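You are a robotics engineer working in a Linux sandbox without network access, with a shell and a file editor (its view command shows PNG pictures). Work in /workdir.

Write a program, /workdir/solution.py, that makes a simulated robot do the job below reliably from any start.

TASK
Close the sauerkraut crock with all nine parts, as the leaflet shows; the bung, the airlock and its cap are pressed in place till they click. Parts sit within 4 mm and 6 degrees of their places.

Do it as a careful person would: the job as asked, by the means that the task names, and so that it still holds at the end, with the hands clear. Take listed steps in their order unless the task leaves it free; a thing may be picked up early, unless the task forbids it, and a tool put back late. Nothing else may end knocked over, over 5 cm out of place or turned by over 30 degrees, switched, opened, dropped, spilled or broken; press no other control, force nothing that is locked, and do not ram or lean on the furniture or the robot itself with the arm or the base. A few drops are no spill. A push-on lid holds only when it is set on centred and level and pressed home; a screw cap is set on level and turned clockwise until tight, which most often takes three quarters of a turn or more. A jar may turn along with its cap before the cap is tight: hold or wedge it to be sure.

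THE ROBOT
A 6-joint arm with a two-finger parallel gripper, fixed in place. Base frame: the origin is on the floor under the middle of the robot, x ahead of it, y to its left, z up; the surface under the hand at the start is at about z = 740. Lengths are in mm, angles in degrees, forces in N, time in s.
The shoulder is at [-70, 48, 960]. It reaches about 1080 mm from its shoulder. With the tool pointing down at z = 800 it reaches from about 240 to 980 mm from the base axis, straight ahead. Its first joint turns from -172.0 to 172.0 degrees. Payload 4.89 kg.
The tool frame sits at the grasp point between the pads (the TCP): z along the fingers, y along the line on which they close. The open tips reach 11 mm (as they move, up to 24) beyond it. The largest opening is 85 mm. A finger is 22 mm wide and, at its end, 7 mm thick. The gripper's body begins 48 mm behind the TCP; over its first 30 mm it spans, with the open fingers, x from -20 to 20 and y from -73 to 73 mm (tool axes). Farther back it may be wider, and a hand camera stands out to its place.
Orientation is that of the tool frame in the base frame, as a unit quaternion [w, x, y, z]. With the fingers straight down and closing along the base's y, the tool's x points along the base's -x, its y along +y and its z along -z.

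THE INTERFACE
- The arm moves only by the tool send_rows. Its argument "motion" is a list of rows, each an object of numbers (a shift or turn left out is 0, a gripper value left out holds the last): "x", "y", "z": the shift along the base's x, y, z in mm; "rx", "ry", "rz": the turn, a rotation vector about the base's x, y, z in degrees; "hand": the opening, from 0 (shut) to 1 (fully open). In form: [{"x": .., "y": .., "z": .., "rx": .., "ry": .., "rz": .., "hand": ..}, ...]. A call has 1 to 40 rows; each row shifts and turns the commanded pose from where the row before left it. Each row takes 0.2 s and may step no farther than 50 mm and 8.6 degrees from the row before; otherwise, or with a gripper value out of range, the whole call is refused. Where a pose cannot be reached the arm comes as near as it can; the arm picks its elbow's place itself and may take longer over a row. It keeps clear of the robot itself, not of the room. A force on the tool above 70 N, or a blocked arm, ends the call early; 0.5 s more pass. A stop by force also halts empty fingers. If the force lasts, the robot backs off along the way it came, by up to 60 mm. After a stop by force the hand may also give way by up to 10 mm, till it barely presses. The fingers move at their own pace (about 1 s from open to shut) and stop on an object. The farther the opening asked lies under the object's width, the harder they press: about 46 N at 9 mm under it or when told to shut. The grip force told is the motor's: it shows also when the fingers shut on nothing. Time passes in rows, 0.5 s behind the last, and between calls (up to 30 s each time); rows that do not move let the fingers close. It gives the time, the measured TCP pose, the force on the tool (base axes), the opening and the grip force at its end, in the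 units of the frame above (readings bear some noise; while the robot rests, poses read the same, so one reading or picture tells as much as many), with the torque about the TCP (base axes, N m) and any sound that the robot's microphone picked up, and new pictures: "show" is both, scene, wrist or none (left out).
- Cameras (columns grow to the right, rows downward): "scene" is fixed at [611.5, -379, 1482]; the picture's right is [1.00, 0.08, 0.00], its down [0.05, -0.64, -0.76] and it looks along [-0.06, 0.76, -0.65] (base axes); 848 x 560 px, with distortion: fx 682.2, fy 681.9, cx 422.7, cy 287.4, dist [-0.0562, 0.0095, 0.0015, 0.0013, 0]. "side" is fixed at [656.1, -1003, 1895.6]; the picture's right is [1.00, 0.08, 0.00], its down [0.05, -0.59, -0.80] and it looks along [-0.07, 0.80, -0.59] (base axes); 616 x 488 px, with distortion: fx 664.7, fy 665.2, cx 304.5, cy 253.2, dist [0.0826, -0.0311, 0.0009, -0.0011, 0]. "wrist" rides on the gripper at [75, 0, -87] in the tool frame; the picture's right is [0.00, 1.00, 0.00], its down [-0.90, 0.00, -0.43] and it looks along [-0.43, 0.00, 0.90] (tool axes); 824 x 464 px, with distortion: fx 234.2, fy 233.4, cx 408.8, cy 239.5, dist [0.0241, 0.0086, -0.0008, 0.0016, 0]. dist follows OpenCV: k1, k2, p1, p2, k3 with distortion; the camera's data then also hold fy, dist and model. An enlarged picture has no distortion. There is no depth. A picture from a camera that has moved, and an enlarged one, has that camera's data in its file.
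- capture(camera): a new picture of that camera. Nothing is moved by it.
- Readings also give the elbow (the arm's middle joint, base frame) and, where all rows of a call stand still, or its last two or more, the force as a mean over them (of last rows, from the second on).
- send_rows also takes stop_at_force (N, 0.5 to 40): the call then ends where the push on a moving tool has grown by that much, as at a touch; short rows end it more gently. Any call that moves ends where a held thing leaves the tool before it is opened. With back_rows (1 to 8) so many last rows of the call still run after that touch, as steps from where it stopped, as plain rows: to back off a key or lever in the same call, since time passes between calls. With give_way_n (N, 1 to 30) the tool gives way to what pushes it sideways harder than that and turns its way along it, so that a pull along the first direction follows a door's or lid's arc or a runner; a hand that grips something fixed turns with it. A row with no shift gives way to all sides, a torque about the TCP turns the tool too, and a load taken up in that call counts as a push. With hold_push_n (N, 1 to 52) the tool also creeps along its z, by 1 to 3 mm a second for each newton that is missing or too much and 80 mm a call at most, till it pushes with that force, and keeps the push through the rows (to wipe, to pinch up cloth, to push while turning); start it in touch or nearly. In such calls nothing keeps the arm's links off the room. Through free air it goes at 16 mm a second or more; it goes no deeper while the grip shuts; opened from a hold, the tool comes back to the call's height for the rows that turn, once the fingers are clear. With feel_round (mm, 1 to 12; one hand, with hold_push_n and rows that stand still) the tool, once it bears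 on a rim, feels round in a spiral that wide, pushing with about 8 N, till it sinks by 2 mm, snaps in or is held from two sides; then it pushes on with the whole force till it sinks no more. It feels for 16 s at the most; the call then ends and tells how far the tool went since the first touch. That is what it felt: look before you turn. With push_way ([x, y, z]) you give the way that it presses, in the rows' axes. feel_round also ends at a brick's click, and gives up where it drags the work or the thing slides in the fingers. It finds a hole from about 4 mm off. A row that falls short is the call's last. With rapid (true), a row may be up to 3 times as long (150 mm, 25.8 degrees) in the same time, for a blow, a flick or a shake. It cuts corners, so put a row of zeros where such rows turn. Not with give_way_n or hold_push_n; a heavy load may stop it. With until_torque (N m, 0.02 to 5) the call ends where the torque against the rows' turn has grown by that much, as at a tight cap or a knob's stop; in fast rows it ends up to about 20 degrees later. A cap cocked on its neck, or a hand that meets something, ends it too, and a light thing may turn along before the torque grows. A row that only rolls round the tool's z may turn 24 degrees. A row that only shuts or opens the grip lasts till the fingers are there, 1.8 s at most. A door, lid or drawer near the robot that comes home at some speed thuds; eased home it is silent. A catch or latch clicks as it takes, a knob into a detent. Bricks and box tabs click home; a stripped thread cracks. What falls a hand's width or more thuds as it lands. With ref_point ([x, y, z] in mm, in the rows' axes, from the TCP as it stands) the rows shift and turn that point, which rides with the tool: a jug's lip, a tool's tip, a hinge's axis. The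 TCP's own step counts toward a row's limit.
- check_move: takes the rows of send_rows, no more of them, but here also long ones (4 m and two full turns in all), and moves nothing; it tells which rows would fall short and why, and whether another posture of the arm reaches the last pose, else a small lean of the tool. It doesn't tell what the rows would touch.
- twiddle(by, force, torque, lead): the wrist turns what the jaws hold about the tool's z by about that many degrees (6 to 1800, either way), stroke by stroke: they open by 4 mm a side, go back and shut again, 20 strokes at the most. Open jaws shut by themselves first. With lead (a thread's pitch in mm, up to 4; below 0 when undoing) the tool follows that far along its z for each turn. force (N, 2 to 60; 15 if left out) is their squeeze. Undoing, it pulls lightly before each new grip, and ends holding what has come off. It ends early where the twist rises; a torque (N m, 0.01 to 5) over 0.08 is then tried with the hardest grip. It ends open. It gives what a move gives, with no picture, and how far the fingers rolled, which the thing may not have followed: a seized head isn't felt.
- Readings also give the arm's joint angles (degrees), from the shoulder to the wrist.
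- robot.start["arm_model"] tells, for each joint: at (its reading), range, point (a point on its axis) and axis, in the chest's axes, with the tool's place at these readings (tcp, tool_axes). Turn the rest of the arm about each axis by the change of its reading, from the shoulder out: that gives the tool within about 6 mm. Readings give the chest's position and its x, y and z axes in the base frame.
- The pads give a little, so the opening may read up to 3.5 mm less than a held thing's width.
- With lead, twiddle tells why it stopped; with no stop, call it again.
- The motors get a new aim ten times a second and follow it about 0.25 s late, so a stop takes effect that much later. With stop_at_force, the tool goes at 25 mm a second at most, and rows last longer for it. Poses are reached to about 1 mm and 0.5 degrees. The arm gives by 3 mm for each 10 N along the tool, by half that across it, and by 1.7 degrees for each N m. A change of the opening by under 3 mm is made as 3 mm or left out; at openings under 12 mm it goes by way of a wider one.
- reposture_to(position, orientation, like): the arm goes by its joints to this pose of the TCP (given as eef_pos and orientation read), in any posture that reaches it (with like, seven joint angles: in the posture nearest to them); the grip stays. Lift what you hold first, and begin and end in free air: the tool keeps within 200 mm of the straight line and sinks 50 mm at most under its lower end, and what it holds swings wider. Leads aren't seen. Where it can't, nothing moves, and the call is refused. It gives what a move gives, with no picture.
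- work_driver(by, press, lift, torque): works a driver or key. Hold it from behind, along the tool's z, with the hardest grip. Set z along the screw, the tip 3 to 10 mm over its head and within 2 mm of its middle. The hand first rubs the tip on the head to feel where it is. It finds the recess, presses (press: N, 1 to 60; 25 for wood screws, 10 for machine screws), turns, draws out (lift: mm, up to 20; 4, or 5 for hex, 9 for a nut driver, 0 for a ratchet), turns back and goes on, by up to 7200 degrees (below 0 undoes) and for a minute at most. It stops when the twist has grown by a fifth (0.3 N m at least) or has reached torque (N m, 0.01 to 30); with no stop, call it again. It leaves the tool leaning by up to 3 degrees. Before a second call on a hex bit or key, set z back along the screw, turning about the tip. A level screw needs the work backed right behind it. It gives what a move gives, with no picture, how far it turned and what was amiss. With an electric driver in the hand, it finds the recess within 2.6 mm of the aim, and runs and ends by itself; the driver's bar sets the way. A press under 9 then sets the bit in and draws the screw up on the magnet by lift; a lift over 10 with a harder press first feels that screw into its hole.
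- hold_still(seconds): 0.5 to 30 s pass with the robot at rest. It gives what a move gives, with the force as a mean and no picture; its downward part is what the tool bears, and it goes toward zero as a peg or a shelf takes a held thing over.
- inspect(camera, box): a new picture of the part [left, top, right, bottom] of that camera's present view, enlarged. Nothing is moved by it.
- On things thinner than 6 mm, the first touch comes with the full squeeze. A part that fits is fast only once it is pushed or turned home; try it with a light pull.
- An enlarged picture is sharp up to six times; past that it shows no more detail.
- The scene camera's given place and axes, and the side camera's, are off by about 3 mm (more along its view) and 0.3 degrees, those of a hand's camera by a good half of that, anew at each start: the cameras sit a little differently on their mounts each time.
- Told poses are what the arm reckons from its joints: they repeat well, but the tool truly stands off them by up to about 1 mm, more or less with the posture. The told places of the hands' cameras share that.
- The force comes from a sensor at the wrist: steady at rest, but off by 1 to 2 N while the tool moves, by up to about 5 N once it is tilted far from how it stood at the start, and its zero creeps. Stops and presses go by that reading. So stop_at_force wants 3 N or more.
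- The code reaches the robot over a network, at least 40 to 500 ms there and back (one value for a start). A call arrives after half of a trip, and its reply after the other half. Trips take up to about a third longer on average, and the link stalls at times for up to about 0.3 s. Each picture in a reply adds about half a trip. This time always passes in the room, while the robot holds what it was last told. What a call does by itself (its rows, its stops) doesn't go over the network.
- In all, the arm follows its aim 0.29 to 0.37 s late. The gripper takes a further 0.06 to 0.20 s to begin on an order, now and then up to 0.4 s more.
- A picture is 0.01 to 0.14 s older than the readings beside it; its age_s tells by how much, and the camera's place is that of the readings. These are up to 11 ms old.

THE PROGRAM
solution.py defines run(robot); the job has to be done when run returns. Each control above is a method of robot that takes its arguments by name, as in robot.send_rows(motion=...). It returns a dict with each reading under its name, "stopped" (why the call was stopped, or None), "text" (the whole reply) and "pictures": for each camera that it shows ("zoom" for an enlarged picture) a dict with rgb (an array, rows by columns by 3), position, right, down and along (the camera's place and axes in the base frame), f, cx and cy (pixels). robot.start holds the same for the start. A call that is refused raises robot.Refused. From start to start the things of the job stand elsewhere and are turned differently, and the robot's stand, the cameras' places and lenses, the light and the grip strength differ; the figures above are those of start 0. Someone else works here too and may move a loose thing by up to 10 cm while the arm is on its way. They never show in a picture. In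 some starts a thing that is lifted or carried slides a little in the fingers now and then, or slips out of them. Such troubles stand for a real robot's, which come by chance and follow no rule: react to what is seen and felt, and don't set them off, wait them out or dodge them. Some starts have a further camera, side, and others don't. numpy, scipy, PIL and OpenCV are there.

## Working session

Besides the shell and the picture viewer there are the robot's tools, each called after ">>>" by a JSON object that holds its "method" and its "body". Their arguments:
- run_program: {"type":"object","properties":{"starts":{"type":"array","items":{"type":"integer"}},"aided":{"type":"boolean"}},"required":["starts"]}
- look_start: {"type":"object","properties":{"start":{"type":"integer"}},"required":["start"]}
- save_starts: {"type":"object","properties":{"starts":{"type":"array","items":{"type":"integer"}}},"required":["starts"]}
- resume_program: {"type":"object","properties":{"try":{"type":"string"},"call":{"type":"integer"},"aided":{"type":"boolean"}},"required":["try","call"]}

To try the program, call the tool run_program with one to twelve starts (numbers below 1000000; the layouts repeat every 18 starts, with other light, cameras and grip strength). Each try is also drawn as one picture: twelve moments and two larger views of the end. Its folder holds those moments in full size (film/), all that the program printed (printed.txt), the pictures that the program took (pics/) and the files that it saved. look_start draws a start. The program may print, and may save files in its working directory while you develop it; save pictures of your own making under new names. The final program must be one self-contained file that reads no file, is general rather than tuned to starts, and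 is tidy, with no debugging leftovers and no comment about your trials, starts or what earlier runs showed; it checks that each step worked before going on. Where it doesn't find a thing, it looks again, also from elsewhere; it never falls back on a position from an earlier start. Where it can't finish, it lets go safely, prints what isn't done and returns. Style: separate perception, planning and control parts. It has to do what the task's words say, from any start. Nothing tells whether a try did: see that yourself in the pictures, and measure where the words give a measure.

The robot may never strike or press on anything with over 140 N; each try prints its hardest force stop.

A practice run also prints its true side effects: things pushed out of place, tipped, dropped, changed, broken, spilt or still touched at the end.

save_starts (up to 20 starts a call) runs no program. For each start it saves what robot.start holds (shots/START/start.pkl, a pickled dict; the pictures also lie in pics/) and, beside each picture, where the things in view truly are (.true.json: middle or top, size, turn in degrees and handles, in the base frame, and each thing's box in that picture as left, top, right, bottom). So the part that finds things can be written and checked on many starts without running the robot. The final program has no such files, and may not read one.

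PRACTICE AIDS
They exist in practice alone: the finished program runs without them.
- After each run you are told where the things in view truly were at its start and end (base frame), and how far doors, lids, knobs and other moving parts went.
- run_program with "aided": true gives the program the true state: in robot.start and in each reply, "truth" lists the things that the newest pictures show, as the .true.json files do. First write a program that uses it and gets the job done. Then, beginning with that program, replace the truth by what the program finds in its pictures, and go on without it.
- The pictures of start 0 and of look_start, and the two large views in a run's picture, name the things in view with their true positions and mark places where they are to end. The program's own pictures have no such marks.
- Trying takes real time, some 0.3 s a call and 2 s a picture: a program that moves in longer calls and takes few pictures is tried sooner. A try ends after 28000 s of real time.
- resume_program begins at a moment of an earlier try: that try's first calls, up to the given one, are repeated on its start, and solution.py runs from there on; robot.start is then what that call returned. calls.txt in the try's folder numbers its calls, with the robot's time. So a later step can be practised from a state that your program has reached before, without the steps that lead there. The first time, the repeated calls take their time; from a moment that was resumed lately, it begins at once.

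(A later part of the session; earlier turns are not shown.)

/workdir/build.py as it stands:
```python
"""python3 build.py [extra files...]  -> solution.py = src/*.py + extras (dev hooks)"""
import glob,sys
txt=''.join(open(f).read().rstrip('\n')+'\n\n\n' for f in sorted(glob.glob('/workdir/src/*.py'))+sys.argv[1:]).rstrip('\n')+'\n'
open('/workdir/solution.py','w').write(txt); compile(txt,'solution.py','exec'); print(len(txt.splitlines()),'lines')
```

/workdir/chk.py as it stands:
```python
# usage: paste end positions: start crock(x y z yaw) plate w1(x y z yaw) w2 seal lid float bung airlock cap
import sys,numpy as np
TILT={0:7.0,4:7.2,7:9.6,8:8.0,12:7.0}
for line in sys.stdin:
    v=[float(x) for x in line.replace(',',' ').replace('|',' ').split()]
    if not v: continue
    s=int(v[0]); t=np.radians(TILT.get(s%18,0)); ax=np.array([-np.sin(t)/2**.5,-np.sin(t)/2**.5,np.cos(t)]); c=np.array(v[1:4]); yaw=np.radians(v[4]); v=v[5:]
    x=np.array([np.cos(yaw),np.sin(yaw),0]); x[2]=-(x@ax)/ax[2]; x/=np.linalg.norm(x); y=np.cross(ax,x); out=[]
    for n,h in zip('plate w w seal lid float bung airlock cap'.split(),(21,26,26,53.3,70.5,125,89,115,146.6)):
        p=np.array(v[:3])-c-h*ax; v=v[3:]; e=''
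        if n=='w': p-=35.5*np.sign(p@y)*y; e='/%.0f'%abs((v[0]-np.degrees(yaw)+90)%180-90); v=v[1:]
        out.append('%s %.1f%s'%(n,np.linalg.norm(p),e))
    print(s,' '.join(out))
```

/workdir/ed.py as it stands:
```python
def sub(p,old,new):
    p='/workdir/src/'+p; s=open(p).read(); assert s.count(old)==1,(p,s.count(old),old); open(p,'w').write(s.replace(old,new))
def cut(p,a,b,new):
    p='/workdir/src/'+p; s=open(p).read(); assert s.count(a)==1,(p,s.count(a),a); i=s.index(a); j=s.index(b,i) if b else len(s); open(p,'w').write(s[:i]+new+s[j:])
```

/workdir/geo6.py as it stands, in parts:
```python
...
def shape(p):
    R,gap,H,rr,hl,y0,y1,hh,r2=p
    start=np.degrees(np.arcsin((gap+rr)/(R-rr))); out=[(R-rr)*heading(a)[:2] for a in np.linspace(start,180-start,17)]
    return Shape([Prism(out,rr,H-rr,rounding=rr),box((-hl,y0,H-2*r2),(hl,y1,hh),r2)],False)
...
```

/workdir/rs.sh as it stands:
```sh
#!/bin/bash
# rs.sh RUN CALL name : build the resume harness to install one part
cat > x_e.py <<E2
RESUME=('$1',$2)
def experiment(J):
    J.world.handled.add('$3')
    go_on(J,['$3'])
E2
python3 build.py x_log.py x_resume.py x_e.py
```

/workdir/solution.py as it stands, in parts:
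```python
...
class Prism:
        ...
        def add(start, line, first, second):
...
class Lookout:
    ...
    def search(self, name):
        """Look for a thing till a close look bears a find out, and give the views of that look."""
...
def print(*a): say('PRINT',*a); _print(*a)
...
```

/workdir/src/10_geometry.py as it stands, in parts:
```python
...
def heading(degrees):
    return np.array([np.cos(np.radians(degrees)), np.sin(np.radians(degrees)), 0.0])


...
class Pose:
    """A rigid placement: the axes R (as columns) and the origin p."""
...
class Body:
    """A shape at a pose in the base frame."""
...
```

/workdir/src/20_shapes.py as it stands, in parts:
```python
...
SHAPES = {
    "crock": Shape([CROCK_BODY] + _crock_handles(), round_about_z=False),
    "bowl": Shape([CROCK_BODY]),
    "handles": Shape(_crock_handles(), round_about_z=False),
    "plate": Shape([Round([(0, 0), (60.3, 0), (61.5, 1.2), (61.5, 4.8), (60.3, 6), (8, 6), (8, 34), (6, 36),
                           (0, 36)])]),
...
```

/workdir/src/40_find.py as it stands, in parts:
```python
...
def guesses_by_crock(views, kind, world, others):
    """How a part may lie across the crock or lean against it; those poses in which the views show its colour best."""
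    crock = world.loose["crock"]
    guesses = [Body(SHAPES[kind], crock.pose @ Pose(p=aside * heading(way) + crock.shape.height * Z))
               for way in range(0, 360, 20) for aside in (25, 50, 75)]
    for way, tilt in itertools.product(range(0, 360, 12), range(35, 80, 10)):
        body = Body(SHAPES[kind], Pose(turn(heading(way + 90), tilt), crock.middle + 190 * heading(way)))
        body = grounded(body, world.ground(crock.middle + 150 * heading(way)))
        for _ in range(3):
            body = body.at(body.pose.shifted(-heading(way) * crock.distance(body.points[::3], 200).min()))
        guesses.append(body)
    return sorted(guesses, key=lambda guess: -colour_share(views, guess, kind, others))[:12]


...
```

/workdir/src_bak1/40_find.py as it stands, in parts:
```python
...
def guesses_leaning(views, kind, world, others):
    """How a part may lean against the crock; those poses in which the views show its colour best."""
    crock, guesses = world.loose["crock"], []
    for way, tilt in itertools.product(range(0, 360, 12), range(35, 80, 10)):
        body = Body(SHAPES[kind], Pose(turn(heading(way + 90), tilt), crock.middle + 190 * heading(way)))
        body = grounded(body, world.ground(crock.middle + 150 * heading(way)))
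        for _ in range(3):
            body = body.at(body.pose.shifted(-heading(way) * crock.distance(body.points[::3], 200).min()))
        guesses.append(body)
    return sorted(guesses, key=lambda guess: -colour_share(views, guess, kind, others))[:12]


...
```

```bash
cd /workdir && export OMP_NUM_THREADS=1 && python3 - <<'E'
from ed import *
sub('40_find.py','''    """How a part may lie across the crock or lean against it; those poses in which the views show its colour best."""
    crock = world.loose["crock"]
    guesses = [Body(SHAPES[kind], crock.pose @ Pose(p=aside * heading(way) + crock.shape.height * Z))
               for way in range(0, 360, 20) for aside in (25, 50, 75)]
''','''    """How a part may lean against the crock; those poses in which the views show its colour best."""
    crock, guesses = world.loose["crock"], []
    if kind == "plate":     # it may also lie across the rim
        guesses += [Body(SHAPES[kind], crock.pose @ Pose(p=aside * heading(way) + crock.shape.height * Z))
                    for way in range(0, 360, 20) for aside in (25, 50, 75)]
''')
E
awk 'length>120{print FILENAME": "FNR}' src/*.py; sed -n '/def recover/,/def install/p' src/80_job.py; python3 build.py x_log.py x_resume.py >/dev/null; grep -n "^put lid\|^recover lid" runs/058_start24/log.txt | head -5; cat x_resume.py | head -30
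```

```text
    def recover(self, name, trouble):
        """Bring the hand and the world's picture in order after a trouble; tell whether to search for the part."""
        is_lost = bool(self.world.held) and not self.handler.is_holding()
        if is_lost:
            self.world.carry(self.arm.tool)
            self.world.slips.append((self.world.held, self.world.grip.width, self.world.grip.cost))
            self.world.held = None
        self.mover.back_off()
        if not self.world.held:
            self.arm.set_opening(FULL_OPENING)
        elif self.world.held != name or isinstance(trouble, BadHold):
            self.handler.set_down()
        if isinstance(trouble, (CrockMoved, Jam)):
            self.lookout.study_crock()
        elif isinstance(trouble, Blocked):
            self.lookout.study_neighbours(name)
        return is_lost or isinstance(trouble, Missed) and not self.world.is_on_crock(name)

    def install(self, name):
293:put lid [call 176, cpu 105]
299:recover lid let go [call 177, cpu 105]
324:put lid [call 195, cpu 110]
331:recover lid the crock isn't where it was [call 198, cpu 110]
338:put lid [call 203, cpu 112]
# ---- resume harness: RESUME=(run dir, call) ; experiment(job) is defined in the file after this one ----
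def _mk(d):
    k,p=d
    if isinstance(k,str): return Body(SHAPES[k],Pose(*p))
    if k[0][0]=='H':
        h=Heap.__new__(Heap); vars(h).update(k[0][1]); return Body(Shape([h],False),Pose(*p))
    return Body(Shape([Round(s[1],Pose(*s[2])) if s[0]=='R' else Prism(s[1],s[2],s[3],Pose(*s[4])) for s in k],False),Pose(*p))
def resumed(robot):
    L=pickle.load(open(f'/workdir/runs/{RESUME[0]}/log.pkl','rb'))
    sn=[s for s in L['snaps'] if s['call']<=RESUME[1]][-1]
    spy=_Spy(robot); pics={c:robot.capture(camera=c)['pictures'][c] for c in ('scene','wrist')}
    spy.start={**L['start'],**robot.start,'pictures':pics,'arm_model':L['start']['arm_model'],'chest position':L['start']['chest position']}
    LOG['start']={k:v for k,v in spy.start.items() if k!='pictures'}
    J=_JOB[0]=Job(spy); W=J.world; J.parking=Pose(FINGERS_DOWN,L['start']['eef_pos']); J.arm.snaps=0
    W.fixed={k:_mk(b) for k,b in sn['fixed'].items()}; W.loose={k:_mk(b) for k,b in sn['loose'].items()}; W.seated=list(sn['seated']); W.handled=set(W.seated)
    W.held=sn['held']; W.grip=sn['grip'] and Grip(Pose(*sn['grip'][0]),sn['grip'][1],1.0,2.0)
    J.eyes.mounts={k:Pose(*m) for k,m in sn['mounts'].items()}; J.eyes.is_calibrated=True
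    J.eyes.gains=sn.get('gains',{})
    return J
def go_on(J,names):
    try:
        for n in names: J.install(n)
    except Trouble as t: print('stop',t)
    J.retire()
def run(robot):
    try: experiment(resumed(robot))
    except Exception as e: say(traceback.format_exc()); print('EXC',repr(e))
    finally: say('end cpu',time.process_time()-_T0); pickle.dump(LOG,open('log.pkl','wb'))
```

```bash
cd /workdir && ./rs.sh 058_start24 203 lid
```

```text
2517 lines
```

>>> {"method": "resume_program", "body": {"try": "058_start24", "call": 203}}

```text
start 24: the program ran to its end; ended at 634 s after 71 calls; force stops 0; side effects: none; picture: runs/059_start24/film.png
truly, at the start (base frame, mm): sauerkraut crock middle [558.0, 443.0, 804.0], turned -45.0 degrees; press plate middle [479.0, 663.0, 770.0], turned -45.0 degrees; half-moon weight middle [486.0, 282.0, 761.0], turned 98.0 degrees; half-moon weight middle [401.0, 791.0, 769.0], turned -45.0 degrees; crock seal middle [307.0, 675.0, 757.0], turned -45.0 degrees; crock lid middle [891.0, 379.0, 768.0], turned -54.0 degrees; airlock float middle [696.0, 311.0, 769.0], turned 86.0 degrees; rubber bung middle [651.0, 279.0, 764.0], turned -97.0 degrees; airlock middle [528.0, 209.0, 758.0], turned -5.0 degrees; airlock cap middle [675.0, 46.0, 746.0], turned -3.0 degrees; checked towel middle [179.0, 845.0, 764.0], its own corners [[46.0, 833.0, 745.0], [157.0, 831.0, 741.0], [257.0, 934.0, 741.0], [280.0, 792.0, 742.0]], 16% lying open
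truly, at the end (base frame, mm): sauerkraut crock middle [558.0, 444.0, 804.0], turned -45.0 degrees; press plate middle [558.0, 444.0, 825.0], turned -85.0 degrees; half-moon weight middle [533.0, 418.0, 830.0], turned 135.0 degrees; half-moon weight middle [583.0, 468.0, 830.0], turned -45.0 degrees; crock seal middle [558.0, 442.0, 857.0], turned -27.0 degrees; crock lid middle [558.0, 443.0, 874.0], turned 167.0 degrees; airlock float middle [696.0, 311.0, 769.0], turned 86.0 degrees; rubber bung middle [651.0, 279.0, 764.0], turned -97.0 degrees; airlock middle [528.0, 209.0, 758.0], turned -5.0 degrees; airlock cap middle [675.0, 46.0, 746.0], turned -3.0 degrees; checked towel middle [179.0, 845.0, 764.0], its own corners [[46.0, 833.0, 745.0], [157.0, 831.0, 741.0], [257.0, 934.0, 741.0], [280.0, 792.0, 742.0]], 16% lying open
lid: it doesn't go in
crock: it isn't where it was; looking again
lid: the crock isn't where it was
crock: it isn't where it was; looking again
```

```bash
cd /workdir && grep -v "^   #" runs/059_start24/log.txt | cut -c1-190 | head -70
```

```text
install lid [call 0, cpu 0]
put lid [call 0, cpu 0]
line_up lid [call 0, cpu 0]
see_at_seat lid [call 1, cpu 1]
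  fit0 fit_body other v [0, 1] 0.66 [0.8, 0.6] mid [556.9 447.7 798.8] tilt 0.6 yaw 135.0 moved [ 1.1 -4.3  1.3] 1.3deg
  fit1 fit_body lid v [0, 1] 0.47 [0.42, 0.52] mid [556.6 448.9 897.8] tilt 1.9 yaw 96.1 moved [ 0.4 -0.2 -0.4] 0.6deg
TROUBLE in put it doesn't go in
PRINT lid: it doesn't go in
recover lid it doesn't go in [call 11, cpu 2]
set_down [call 13, cpu 2]
study_crock [call 19, cpu 2]
study crock [call 19, cpu 2]
  fit2 recognise crock v [2, 3] 0.39 [0.4, 0.38] mid [557.7 441.4 803.8] tilt 0.1 yaw 134.9 
TROUBLE in study it isn't where it was
PRINT crock: it isn't where it was; looking again
search crock [call 22, cpu 4]
spot crock [call 25, cpu 4]
  fit3 find crock v [4, 5] 0.74 [0.74, 0.74] mid [558.  443.3 802.2] tilt 0.8 yaw 135.9 
study crock [call 25, cpu 8]
  fit4 recognise crock v [6, 7] 0.43 [0.41, 0.45] mid [557.8 442.1 803.5] tilt 0.1 yaw 133.9 
  fit5 fit_body other v [6, 7, 8] 0.35 [0.32, 0.33, 0.41] mid [557.6 442.8 807.6] tilt 0.2 yaw 134.0 moved [-0.2  0.6  0.3] 0.0deg
TROUBLE in study_crock the crock isn't where it was
PRINT lid: the crock isn't where it was
recover lid the crock isn't where it was [call 30, cpu 10]
study_crock [call 31, cpu 10]
study crock [call 31, cpu 10]
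  fit6 recognise crock v [9, 10] 0.42 [0.41, 0.44] mid [558.  443.2 802.7] tilt 0.3 yaw 133.8 
TROUBLE in study it isn't where it was
PRINT crock: it isn't where it was; looking again
search crock [call 34, cpu 13]
spot crock [call 37, cpu 13]
  fit7 find crock v [11, 12] 0.71 [0.7, 0.73] mid [557.8 443.4 802.4] tilt 0.9 yaw 134.2 
study crock [call 37, cpu 18]
  fit8 recognise crock v [13, 14] 0.42 [0.4, 0.45] mid [557.7 443.  802.9] tilt 0.8 yaw 134.8 
  fit9 fit_body other v [13, 14, 15] 0.40 [0.36, 0.38, 0.45] mid [558.2 443.1 807.2] tilt 0.3 yaw 134.3 moved [0.5 0.1 0.5] 0.9deg
fetch lid [call 42, cpu 21]
study lid [call 42, cpu 21]
  fit10 recognise lid v [16, 17] 0.70 [0.63, 0.76] mid [353.2 608.4 770.5] tilt 0.1 yaw -0.0 
transfer lid [call 45, cpu 24]
   grip pitch 0 w 44 p [-0.   0.  41.7] lean 0 open 62
take lid [call 45, cpu 25]
confirm lid [call 46, cpu 25]
  fit11 fit_body lid v [16, 17, 18, 19] 0.69 [0.61, 0.76, 0.6, 0.77] mid [352.9 608.5 770.4] tilt 0.1 yaw -0.0 moved [-0.3  0.2 -0. ] 0.0deg
put lid [call 54, cpu 25]
line_up lid [call 54, cpu 25]
see_at_seat lid [call 55, cpu 25]
  fit12 fit_body other v [20, 21] 0.46 [0.76, 0.41] mid [557.9 444.3 807.1] tilt 0.8 yaw 134.9 moved [-0.3  1.2 -0.1] 1.0deg
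  fit13 fit_body lid v [20, 21] 0.60 [0.62, 0.58] mid [558.8 443.3 906.3] tilt 0.4 yaw 91.6 moved [ 0.1  0.1 -0.2] 0.1deg
secure lid [call 65, cpu 26]
see_at_seat lid [call 65, cpu 26]
  fit14 fit_body other v [22, 23] 0.65 [0.76, 0.58] mid [558.3 443.7 807.1] tilt 0.4 yaw 135.0 moved [ 0.4 -0.6  0.1] 0.7deg
  fit15 fit_body lid v [22, 23] 0.72 [0.69, 0.75] mid [558.3 443.  874. ] tilt 0.1 yaw 91.6 moved [ 0.4  0.1 -0.7] 0.7deg
  fit16 fit_body lid v [22, 23] 0.72 [0.7, 0.75] mid [558.3 443.  873.9] tilt 0.1 yaw 91.6 moved [ 0.  0. -0.] 0.3deg
   => lid True [0.5 0.  0.3]
retire [call 67, cpu 26]
end cpu 26.38
```

```bash
cd /workdir && python3 build.py && python3 - <<'E'
import ast,re
s=open('solution.py').read(); t=ast.parse(s); names=set()
for n in ast.walk(t):
    if isinstance(n,(ast.FunctionDef,ast.ClassDef)): names.add(n.name)
for n in t.body:
    if isinstance(n,ast.Assign):
        for x in ast.walk(n.targets[0]):
            if isinstance(x,ast.Name): names.add(x.id)
    if isinstance(n,(ast.Import,ast.ImportFrom)):
        for a in n.names: names.add(a.asname or a.name)
print('unused:',[n for n in names if len(re.findall(r'\b'+re.escape(n)+r'\b',s))<2 and not n.startswith('__')])
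attrs=set(re.findall(r'self\.(\w+)\s*(?:,|=)',s)); print('attrs once:',[a for a in attrs if len(re.findall(r'\.'+a+r'\b',s))<2])
print([l for l in s.split('\n') if re.search(r'open\(|pickle|truth|\bstart \d|trial|debug|TODO|run \d',l)])
print(max(map(len,s.split('\n'))))
E
head -20 solution.py; md5sum solution.py
```

```text
2404 lines
unused: []
attrs once: []
[]
120
"""Close the sauerkraut crock: press plate, two weights, seal, lid, bung, airlock, float, cap.

Parts of this file: geometry and shapes, perception, planning, control, and the job itself.
Lengths are in mm, angles in degrees, forces in N.
"""
import contextlib
import functools
import itertools
import math
from dataclasses import dataclass, field

import cv2
import numpy as np
from scipy import ndimage
from scipy.spatial.transform import Rotation


# ======================================================================================
# Geometry
# ======================================================================================
b20a01cb947f1a08a8ea5340a47e458e  solution.py
```

>>> {"method": "run_program", "body": {"starts": [119,121,122,123,124,125,144,148]}}

```text
start 119: the program ran to its end; ended at 735 s after 353 calls; force stops 0; side effects: none; picture: runs/060_start119/film.png
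truly, at the start (base frame, mm): sauerkraut crock middle [410.0, 388.0, 804.0], turned -52.0 degrees; press plate middle [373.0, 699.0, 770.0], turned -45.0 degrees; half-moon weight middle [234.0, 511.0, 765.0], turned 76.0 degrees; half-moon weight middle [295.0, 826.0, 769.0], turned -45.0 degrees; crock seal middle [155.0, 665.0, 757.0], turned -33.0 degrees; crock lid middle [729.0, 475.0, 768.0], turned 110.0 degrees; airlock float middle [502.0, 214.0, 757.0], turned -174.0 degrees; rubber bung middle [588.0, 332.0, 764.0], turned -83.0 degrees; airlock middle [707.0, 231.0, 772.0], turned 131.0 degrees; airlock cap middle [680.0, 127.0, 758.0], turned 128.0 degrees; green work board middle [474.0, 502.0, 754.0], turned -45.0 degrees
truly, at the end (base frame, mm): sauerkraut crock middle [410.0, 388.0, 804.0], turned -52.0 degrees; press plate middle [411.0, 389.0, 825.0], turned -46.0 degrees; half-moon weight middle [382.0, 365.0, 830.0], turned 129.0 degrees; half-moon weight middle [437.0, 410.0, 830.0], turned -51.0 degrees; crock seal middle [410.0, 389.0, 857.0], turned -144.0 degrees; crock lid middle [410.0, 387.0, 874.0], turned 116.0 degrees; airlock float middle [410.0, 387.0, 929.0], turned -170.0 degrees; rubber bung middle [410.0, 387.0, 893.0], turned -53.0 degrees; airlock middle [410.0, 387.0, 919.0], turned 21.0 degrees; airlock cap middle [410.0, 387.0, 951.0], turned -173.0 degrees; green work board middle [474.0, 502.0, 754.0], turned -45.0 degrees
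The crock is closed.

start 121: the program ran to its end; ended at 749 s after 356 calls; force stops 0; side effects: none; picture: runs/060_start121/film.png
truly, at the start (base frame, mm): sauerkraut crock middle [523.0, 453.0, 804.0], turned -45.0 degrees; press plate middle [444.0, 628.0, 770.0], turned -45.0 degrees; half-moon weight middle [439.0, 271.0, 757.0], turned 23.0 degrees; half-moon weight middle [366.0, 755.0, 769.0], turned -45.0 degrees; crock seal middle [272.0, 640.0, 757.0], turned -45.0 degrees; crock lid middle [826.0, 367.0, 768.0], turned 81.0 degrees; airlock float middle [680.0, 204.0, 769.0], turned 131.0 degrees; rubber bung middle [763.0, 76.0, 764.0], turned -137.0 degrees; airlock middle [647.0, 65.0, 758.0], turned 107.0 degrees; airlock cap middle [573.0, 196.0, 756.0], turned 101.0 degrees; green work board middle [544.0, 431.0, 754.0], turned -45.0 degrees
truly, at the end (base frame, mm): sauerkraut crock middle [523.0, 452.0, 804.0], turned -45.0 degrees; press plate middle [524.0, 452.0, 825.0], turned -95.0 degrees; half-moon weight middle [499.0, 427.0, 830.0], turned 135.0 degrees; half-moon weight middle [550.0, 476.0, 830.0], turned -45.0 degrees; crock seal middle [524.0, 452.0, 857.0], turned -74.0 degrees; crock lid middle [523.0, 452.0, 874.0], turned 86.0 degrees; airlock float middle [523.0, 451.0, 929.0], turned 162.0 degrees; rubber bung middle [523.0, 452.0, 893.0], turned -134.0 degrees; airlock middle [523.0, 452.0, 919.0], turned 72.0 degrees; airlock cap middle [523.0, 452.0, 951.0], turned 122.0 degrees; green work board middle [544.0, 431.0, 754.0], turned -45.0 degrees
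The crock is closed.

start 122: the program ran to its end; ended at 834 s after 349 calls; force stops 0; side effects: none; picture: runs/060_start122/film.png
truly, at the start (base frame, mm): sauerkraut crock middle [599.0, 402.0, 804.0], turned -144.0 degrees; press plate middle [550.0, 734.0, 770.0], turned -45.0 degrees; half-moon weight middle [480.0, 583.0, 769.0], turned -175.0 degrees; half-moon weight middle [472.0, 861.0, 769.0], turned -45.0 degrees; crock seal middle [378.0, 746.0, 757.0], turned -45.0 degrees; crock lid middle [907.0, 477.0, 770.0], turned -105.0 degrees; airlock float middle [936.0, 201.0, 757.0], turned -152.0 degrees; rubber bung middle [801.0, 274.0, 764.0], turned 104.0 degrees; airlock middle [762.0, 157.0, 758.0], turned -92.0 degrees; airlock cap middle [833.0, 335.0, 758.0], turned 106.0 degrees
truly, at the end (base frame, mm): sauerkraut crock middle [599.0, 403.0, 804.0], turned -144.0 degrees; press plate middle [599.0, 403.0, 825.0], turned -49.0 degrees; half-moon weight middle [620.0, 374.0, 830.0], turned -143.0 degrees; half-moon weight middle [577.0, 432.0, 830.0], turned 37.0 degrees; crock seal middle [599.0, 403.0, 857.0], turned -112.0 degrees; crock lid middle [601.0, 403.0, 874.0], turned -88.0 degrees; airlock float middle [601.0, 403.0, 929.0], turned -153.0 degrees; rubber bung middle [600.0, 403.0, 893.0], turned 109.0 degrees; airlock middle [600.0, 403.0, 919.0], turned -15.0 degrees; airlock cap middle [600.0, 403.0, 951.0], turned 96.0 degrees
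The crock is closed.

start 123: the program ran to its end; ended at 741 s after 358 calls; force stops 1, the hardest at 70 N; side effects: none; picture: runs/060_start123/film.png
truly, at the start (base frame, mm): sauerkraut crock middle [559.0, 629.0, 804.0], turned -45.0 degrees; press plate middle [479.0, 805.0, 770.0], turned -45.0 degrees; half-moon weight middle [382.0, 565.0, 764.0], turned -167.0 degrees; half-moon weight middle [402.0, 932.0, 769.0], turned -45.0 degrees; crock seal middle [308.0, 817.0, 757.0], turned -45.0 degrees; crock lid middle [820.0, 532.0, 770.0], turned 23.0 degrees; airlock float middle [648.0, 303.0, 751.0], turned -52.0 degrees; rubber bung middle [669.0, 414.0, 764.0], turned -112.0 degrees; airlock middle [831.0, 308.0, 786.0], turned -45.0 degrees; airlock cap middle [735.0, 245.0, 755.0], turned 58.0 degrees
truly, at the end (base frame, mm): sauerkraut crock middle [559.0, 630.0, 804.0], turned -45.0 degrees; press plate middle [558.0, 629.0, 825.0], turned -63.0 degrees; half-moon weight middle [532.0, 605.0, 830.0], turned 134.0 degrees; half-moon weight middle [583.0, 655.0, 830.0], turned -45.0 degrees; crock seal middle [559.0, 629.0, 857.0], turned -62.0 degrees; crock lid middle [559.0, 630.0, 874.0], turned -4.0 degrees; airlock float middle [559.0, 629.0, 929.0], turned -123.0 degrees; rubber bung middle [559.0, 630.0, 893.0], turned -113.0 degrees; airlock middle [559.0, 630.0, 919.0], turned -39.0 degrees; airlock cap middle [558.0, 630.0, 951.0], turned -178.0 degrees
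float: the fingers didn't close on it as they should
The crock is closed.

start 124: the program ran to its end; ended at 864 s after 362 calls; force stops 0; side effects: none; picture: runs/060_start124/film.png
truly, at the start (base frame, mm): sauerkraut crock middle [483.0, 499.0, 804.0], turned -132.0 degrees; press plate middle [409.0, 663.0, 770.0], turned -45.0 degrees; half-moon weight middle [297.0, 430.0, 763.0], turned 78.0 degrees; half-moon weight middle [331.0, 791.0, 769.0], turned -45.0 degrees; crock seal middle [192.0, 614.0, 757.0], turned 91.0 degrees; crock lid middle [778.0, 417.0, 768.0], turned -108.0 degrees; airlock float middle [721.0, 128.0, 769.0], turned -147.0 degrees; rubber bung middle [514.0, 217.0, 752.0], turned 57.0 degrees; airlock middle [582.0, 70.0, 758.0], turned 77.0 degrees; airlock cap middle [681.0, 85.0, 755.0], turned 44.0 degrees; green work board middle [509.0, 467.0, 754.0], turned -45.0 degrees
truly, at the end (base frame, mm): sauerkraut crock middle [483.0, 499.0, 804.0], turned -132.0 degrees; press plate middle [483.0, 500.0, 825.0], turned -92.0 degrees; half-moon weight middle [457.0, 523.0, 830.0], turned 48.0 degrees; half-moon weight middle [510.0, 476.0, 830.0], turned -131.0 degrees; crock seal middle [484.0, 500.0, 857.0], turned 40.0 degrees; crock lid middle [484.0, 501.0, 874.0], turned -82.0 degrees; airlock float middle [484.0, 500.0, 929.0], turned -79.0 degrees; rubber bung middle [484.0, 501.0, 893.0], turned 87.0 degrees; airlock middle [484.0, 501.0, 919.0], turned -21.0 degrees; airlock cap middle [484.0, 501.0, 951.0], turned 129.0 degrees; green work board middle [509.0, 467.0, 754.0], turned -45.0 degrees
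The crock is closed.

start 125: the program ran to its end; ended at 831 s after 395 calls; force stops 0; side effects: none; picture: runs/060_start125/film.png
truly, at the start (base frame, mm): sauerkraut crock middle [488.0, 559.0, 804.0], turned -45.0 degrees; press plate middle [409.0, 734.0, 770.0], turned -45.0 degrees; half-moon weight middle [308.0, 466.0, 763.0], turned -140.0 degrees; half-moon weight middle [331.0, 861.0, 769.0], turned -45.0 degrees; crock seal middle [237.0, 746.0, 757.0], turned -45.0 degrees; crock lid middle [766.0, 456.0, 770.0], turned -70.0 degrees; airlock float middle [815.0, 219.0, 751.0], turned 43.0 degrees; rubber bung middle [712.0, 129.0, 752.0], turned 128.0 degrees; airlock middle [566.0, 180.0, 758.0], turned 108.0 degrees; airlock cap middle [500.0, 175.0, 746.0], turned 154.0 degrees; checked towel middle [108.0, 916.0, 764.0], its own corners [[-25.0, 904.0, 745.0], [86.0, 902.0, 741.0], [186.0, 1005.0, 741.0], [209.0, 863.0, 742.0]], 16% lying open
truly, at the end (base frame, mm): sauerkraut crock middle [488.0, 559.0, 804.0], turned -45.0 degrees; press plate middle [487.0, 560.0, 825.0], turned -90.0 degrees; half-moon weight middle [513.0, 584.0, 830.0], turned -46.0 degrees; half-moon weight middle [464.0, 535.0, 830.0], turned 135.0 degrees; crock seal middle [489.0, 559.0, 857.0], turned -72.0 degrees; crock lid middle [488.0, 560.0, 874.0], turned -81.0 degrees; airlock float middle [490.0, 560.0, 929.0], turned -26.0 degrees; rubber bung middle [488.0, 560.0, 893.0], turned 87.0 degrees; airlock middle [488.0, 560.0, 919.0], turned 40.0 degrees; airlock cap middle [488.0, 560.0, 951.0], turned 133.0 degrees; checked towel middle [108.0, 916.0, 764.0], its own corners [[-25.0, 904.0, 745.0], [86.0, 902.0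, 741.0], [186.0, 1005.0, 741.0], [209.0, 863.0, 742.0]], 16% lying open
seal: stopped in row 4: the held thing left the tool; the commanded pose is now the measured one
float: stopped in row 12: the held thing left the tool; the commanded pose is now the measured one
The crock is closed.

start 144: the program ran to its end; ended at 784 s after 342 calls; force stops 0; side effects: none; picture: runs/060_start144/film.png
truly, at the start (base frame, mm): sauerkraut crock middle [521.0, 354.0, 800.0], turned -143.0 degrees; press plate middle [515.0, 699.0, 770.0], turned -45.0 degrees; half-moon weight middle [603.0, 550.0, 769.0], turned -11.0 degrees; half-moon weight middle [392.0, 814.0, 769.0], turned 80.0 degrees; crock seal middle [348.0, 595.0, 757.0], turned -172.0 degrees; crock lid middle [948.0, 344.0, 770.0], turned -25.0 degrees; airlock float middle [658.0, 289.0, 769.0], turned -153.0 degrees; rubber bung middle [852.0, 128.0, 752.0], turned -116.0 degrees; airlock middle [702.0, 332.0, 770.0], turned 140.0 degrees; airlock cap middle [740.0, 153.0, 752.0], turned -73.0 degrees
truly, at the end (base frame, mm): sauerkraut crock middle [520.0, 353.0, 800.0], turned -143.0 degrees; press plate middle [517.0, 350.0, 821.0], turned -83.0 degrees; half-moon weight middle [538.0, 322.0, 825.0], turned -143.0 degrees; half-moon weight middle [496.0, 378.0, 827.0], turned 37.0 degrees; crock seal middle [516.0, 348.0, 853.0], turned -171.0 degrees; crock lid middle [514.0, 346.0, 870.0], turned -77.0 degrees; airlock float middle [510.0, 341.0, 924.0], turned -135.0 degrees; rubber bung middle [513.0, 345.0, 889.0], turned -133.0 degrees; airlock middle [510.0, 342.0, 915.0], turned 65.0 degrees; airlock cap middle [507.0, 340.0, 946.0], turned -36.0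 degrees
The crock is closed.

start 148: the program ran to its end; ended at 793 s after 402 calls; force stops 0; side effects: none; picture: runs/060_start148/film.png
truly, at the start (base frame, mm): sauerkraut crock middle [459.0, 271.0, 800.0], turned 58.0 degrees; press plate middle [556.0, 476.0, 770.0], turned 68.0 degrees; half-moon weight middle [375.0, 450.0, 769.0], turned 130.0 degrees; half-moon weight middle [402.0, 720.0, 769.0], turned -45.0 degrees; crock seal middle [308.0, 605.0, 757.0], turned -45.0 degrees; crock lid middle [762.0, 342.0, 770.0], turned 167.0 degrees; airlock float middle [672.0, 214.0, 769.0], turned -109.0 degrees; rubber bung middle [706.0, 33.0, 752.0], turned 41.0 degrees; airlock middle [688.0, 101.0, 770.0], turned -88.0 degrees; airlock cap middle [791.0, 44.0, 758.0], turned 72.0 degrees
truly, at the end (base frame, mm): sauerkraut crock middle [459.0, 271.0, 800.0], turned 58.0 degrees; press plate middle [455.0, 267.0, 821.0], turned 59.0 degrees; half-moon weight middle [426.0, 287.0, 825.0], turned 59.0 degrees; half-moon weight middle [486.0, 250.0, 827.0], turned -121.0 degrees; crock seal middle [453.0, 267.0, 853.0], turned -125.0 degrees; crock lid middle [452.0, 265.0, 870.0], turned 167.0 degrees; airlock float middle [447.0, 259.0, 924.0], turned -81.0 degrees; rubber bung middle [450.0, 263.0, 888.0], turned 34.0 degrees; airlock middle [448.0, 261.0, 914.0], turned -118.0 degrees; airlock cap middle [445.0, 258.0, 946.0], turned 54.0 degrees
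weight 1: it sits badly
bung: the fingers didn't close on it as they should
airlock: it isn't where it was; looking again
cap: it isn't where it was; looking again
The crock is closed.
```

```bash
cd /workdir && md5sum solution.py runs/060_start*/solution.py | awk '{print $1}' | sort | uniq -c && python3 chk.py <<'E'
119 410 388 804 -52 | 411 389 825 | 382 365 830 129 | 437 410 830 -51 | 410 389 857 | 410 387 874 | 410 387 929 | 410 387 893 | 410 387 919 | 410 387 951
121 523 452 804 -45 | 524 452 825 | 499 427 830 135 | 550 476 830 -45 | 524 452 857 | 523 452 874 | 523 451 929 | 523 452 893 | 523 452 919 | 523 452 951
122 599 403 804 -144 | 599 403 825 | 620 374 830 -143 | 577 432 830 37 | 599 403 857 | 601 403 874 | 601 403 929 | 600 403 893 | 600 403 919 | 600 403 951
123 559 630 804 -45 | 558 629 825 | 532 605 830 134 | 583 655 830 -45 | 559 629 857 | 559 630 874 | 559 629 929 | 559 630 893 | 559 630 919 | 558 630 951
124 483 499 804 -132 | 483 500 825 | 457 523 830 48 | 510 476 830 -131 | 484 500 857 | 484 501 874 | 484 500 929 | 484 501 893 | 484 501 919 | 484 501 951
125 488 559 804 -45 | 487 560 825 | 513 584 830 -46 | 464 535 830 135 | 489 559 857 | 488 560 874 | 490 560 929 | 488 560 893 | 488 560 919 | 488 560 951
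144 520 353 800 -143 | 517 350 821 | 538 322 825 -143 | 496 378 827 37 | 516 348 853 | 514 346 870 | 510 341 924 | 513 345 889 | 510 342 915 | 507 340 946
148 459 271 800 58 | 455 267 821 | 426 287 825 59 | 486 250 827 -121 | 453 267 853 | 452 265 870 | 447 259 924 | 450 263 888 | 448 261 914 | 445 258 946
E
```

```text
      9 b20a01cb947f1a08a8ea5340a47e458e
119 plate 1.4 w 1.1/1 w 1.0/1 seal 1.0 lid 1.1 float 1.0 bung 1.0 airlock 1.0 cap 1.1
121 plate 1.0 w 1.1/0 w 2.2/0 seal 1.0 lid 0.5 float 1.0 bung 0.0 airlock 0.0 cap 0.4
122 plate 0.0 w 0.3/1 w 1.2/1 seal 0.3 lid 2.1 float 2.0 bung 1.0 airlock 1.0 cap 1.1
123 plate 1.4 w 1.9/1 w 1.1/0 seal 1.0 lid 0.5 float 1.0 bung 0.0 airlock 0.0 cap 1.1
124 plate 1.0 w 0.5/0 w 1.0/1 seal 1.4 lid 2.3 float 1.4 bung 2.2 airlock 2.2 cap 2.3
125 plate 1.4 w 0.1/1 w 1.6/0 seal 1.0 lid 1.1 float 2.2 bung 1.0 airlock 1.0 cap 1.1
144 plate 1.7 w 1.3/0 w 1.3/0 seal 0.7 lid 0.9 float 1.5 bung 1.0 airlock 1.4 cap 0.7
148 plate 3.0 w 0.9/1 w 0.8/1 seal 1.5 lid 0.8 float 1.3 bung 1.2 airlock 0.8 cap 1.2
```

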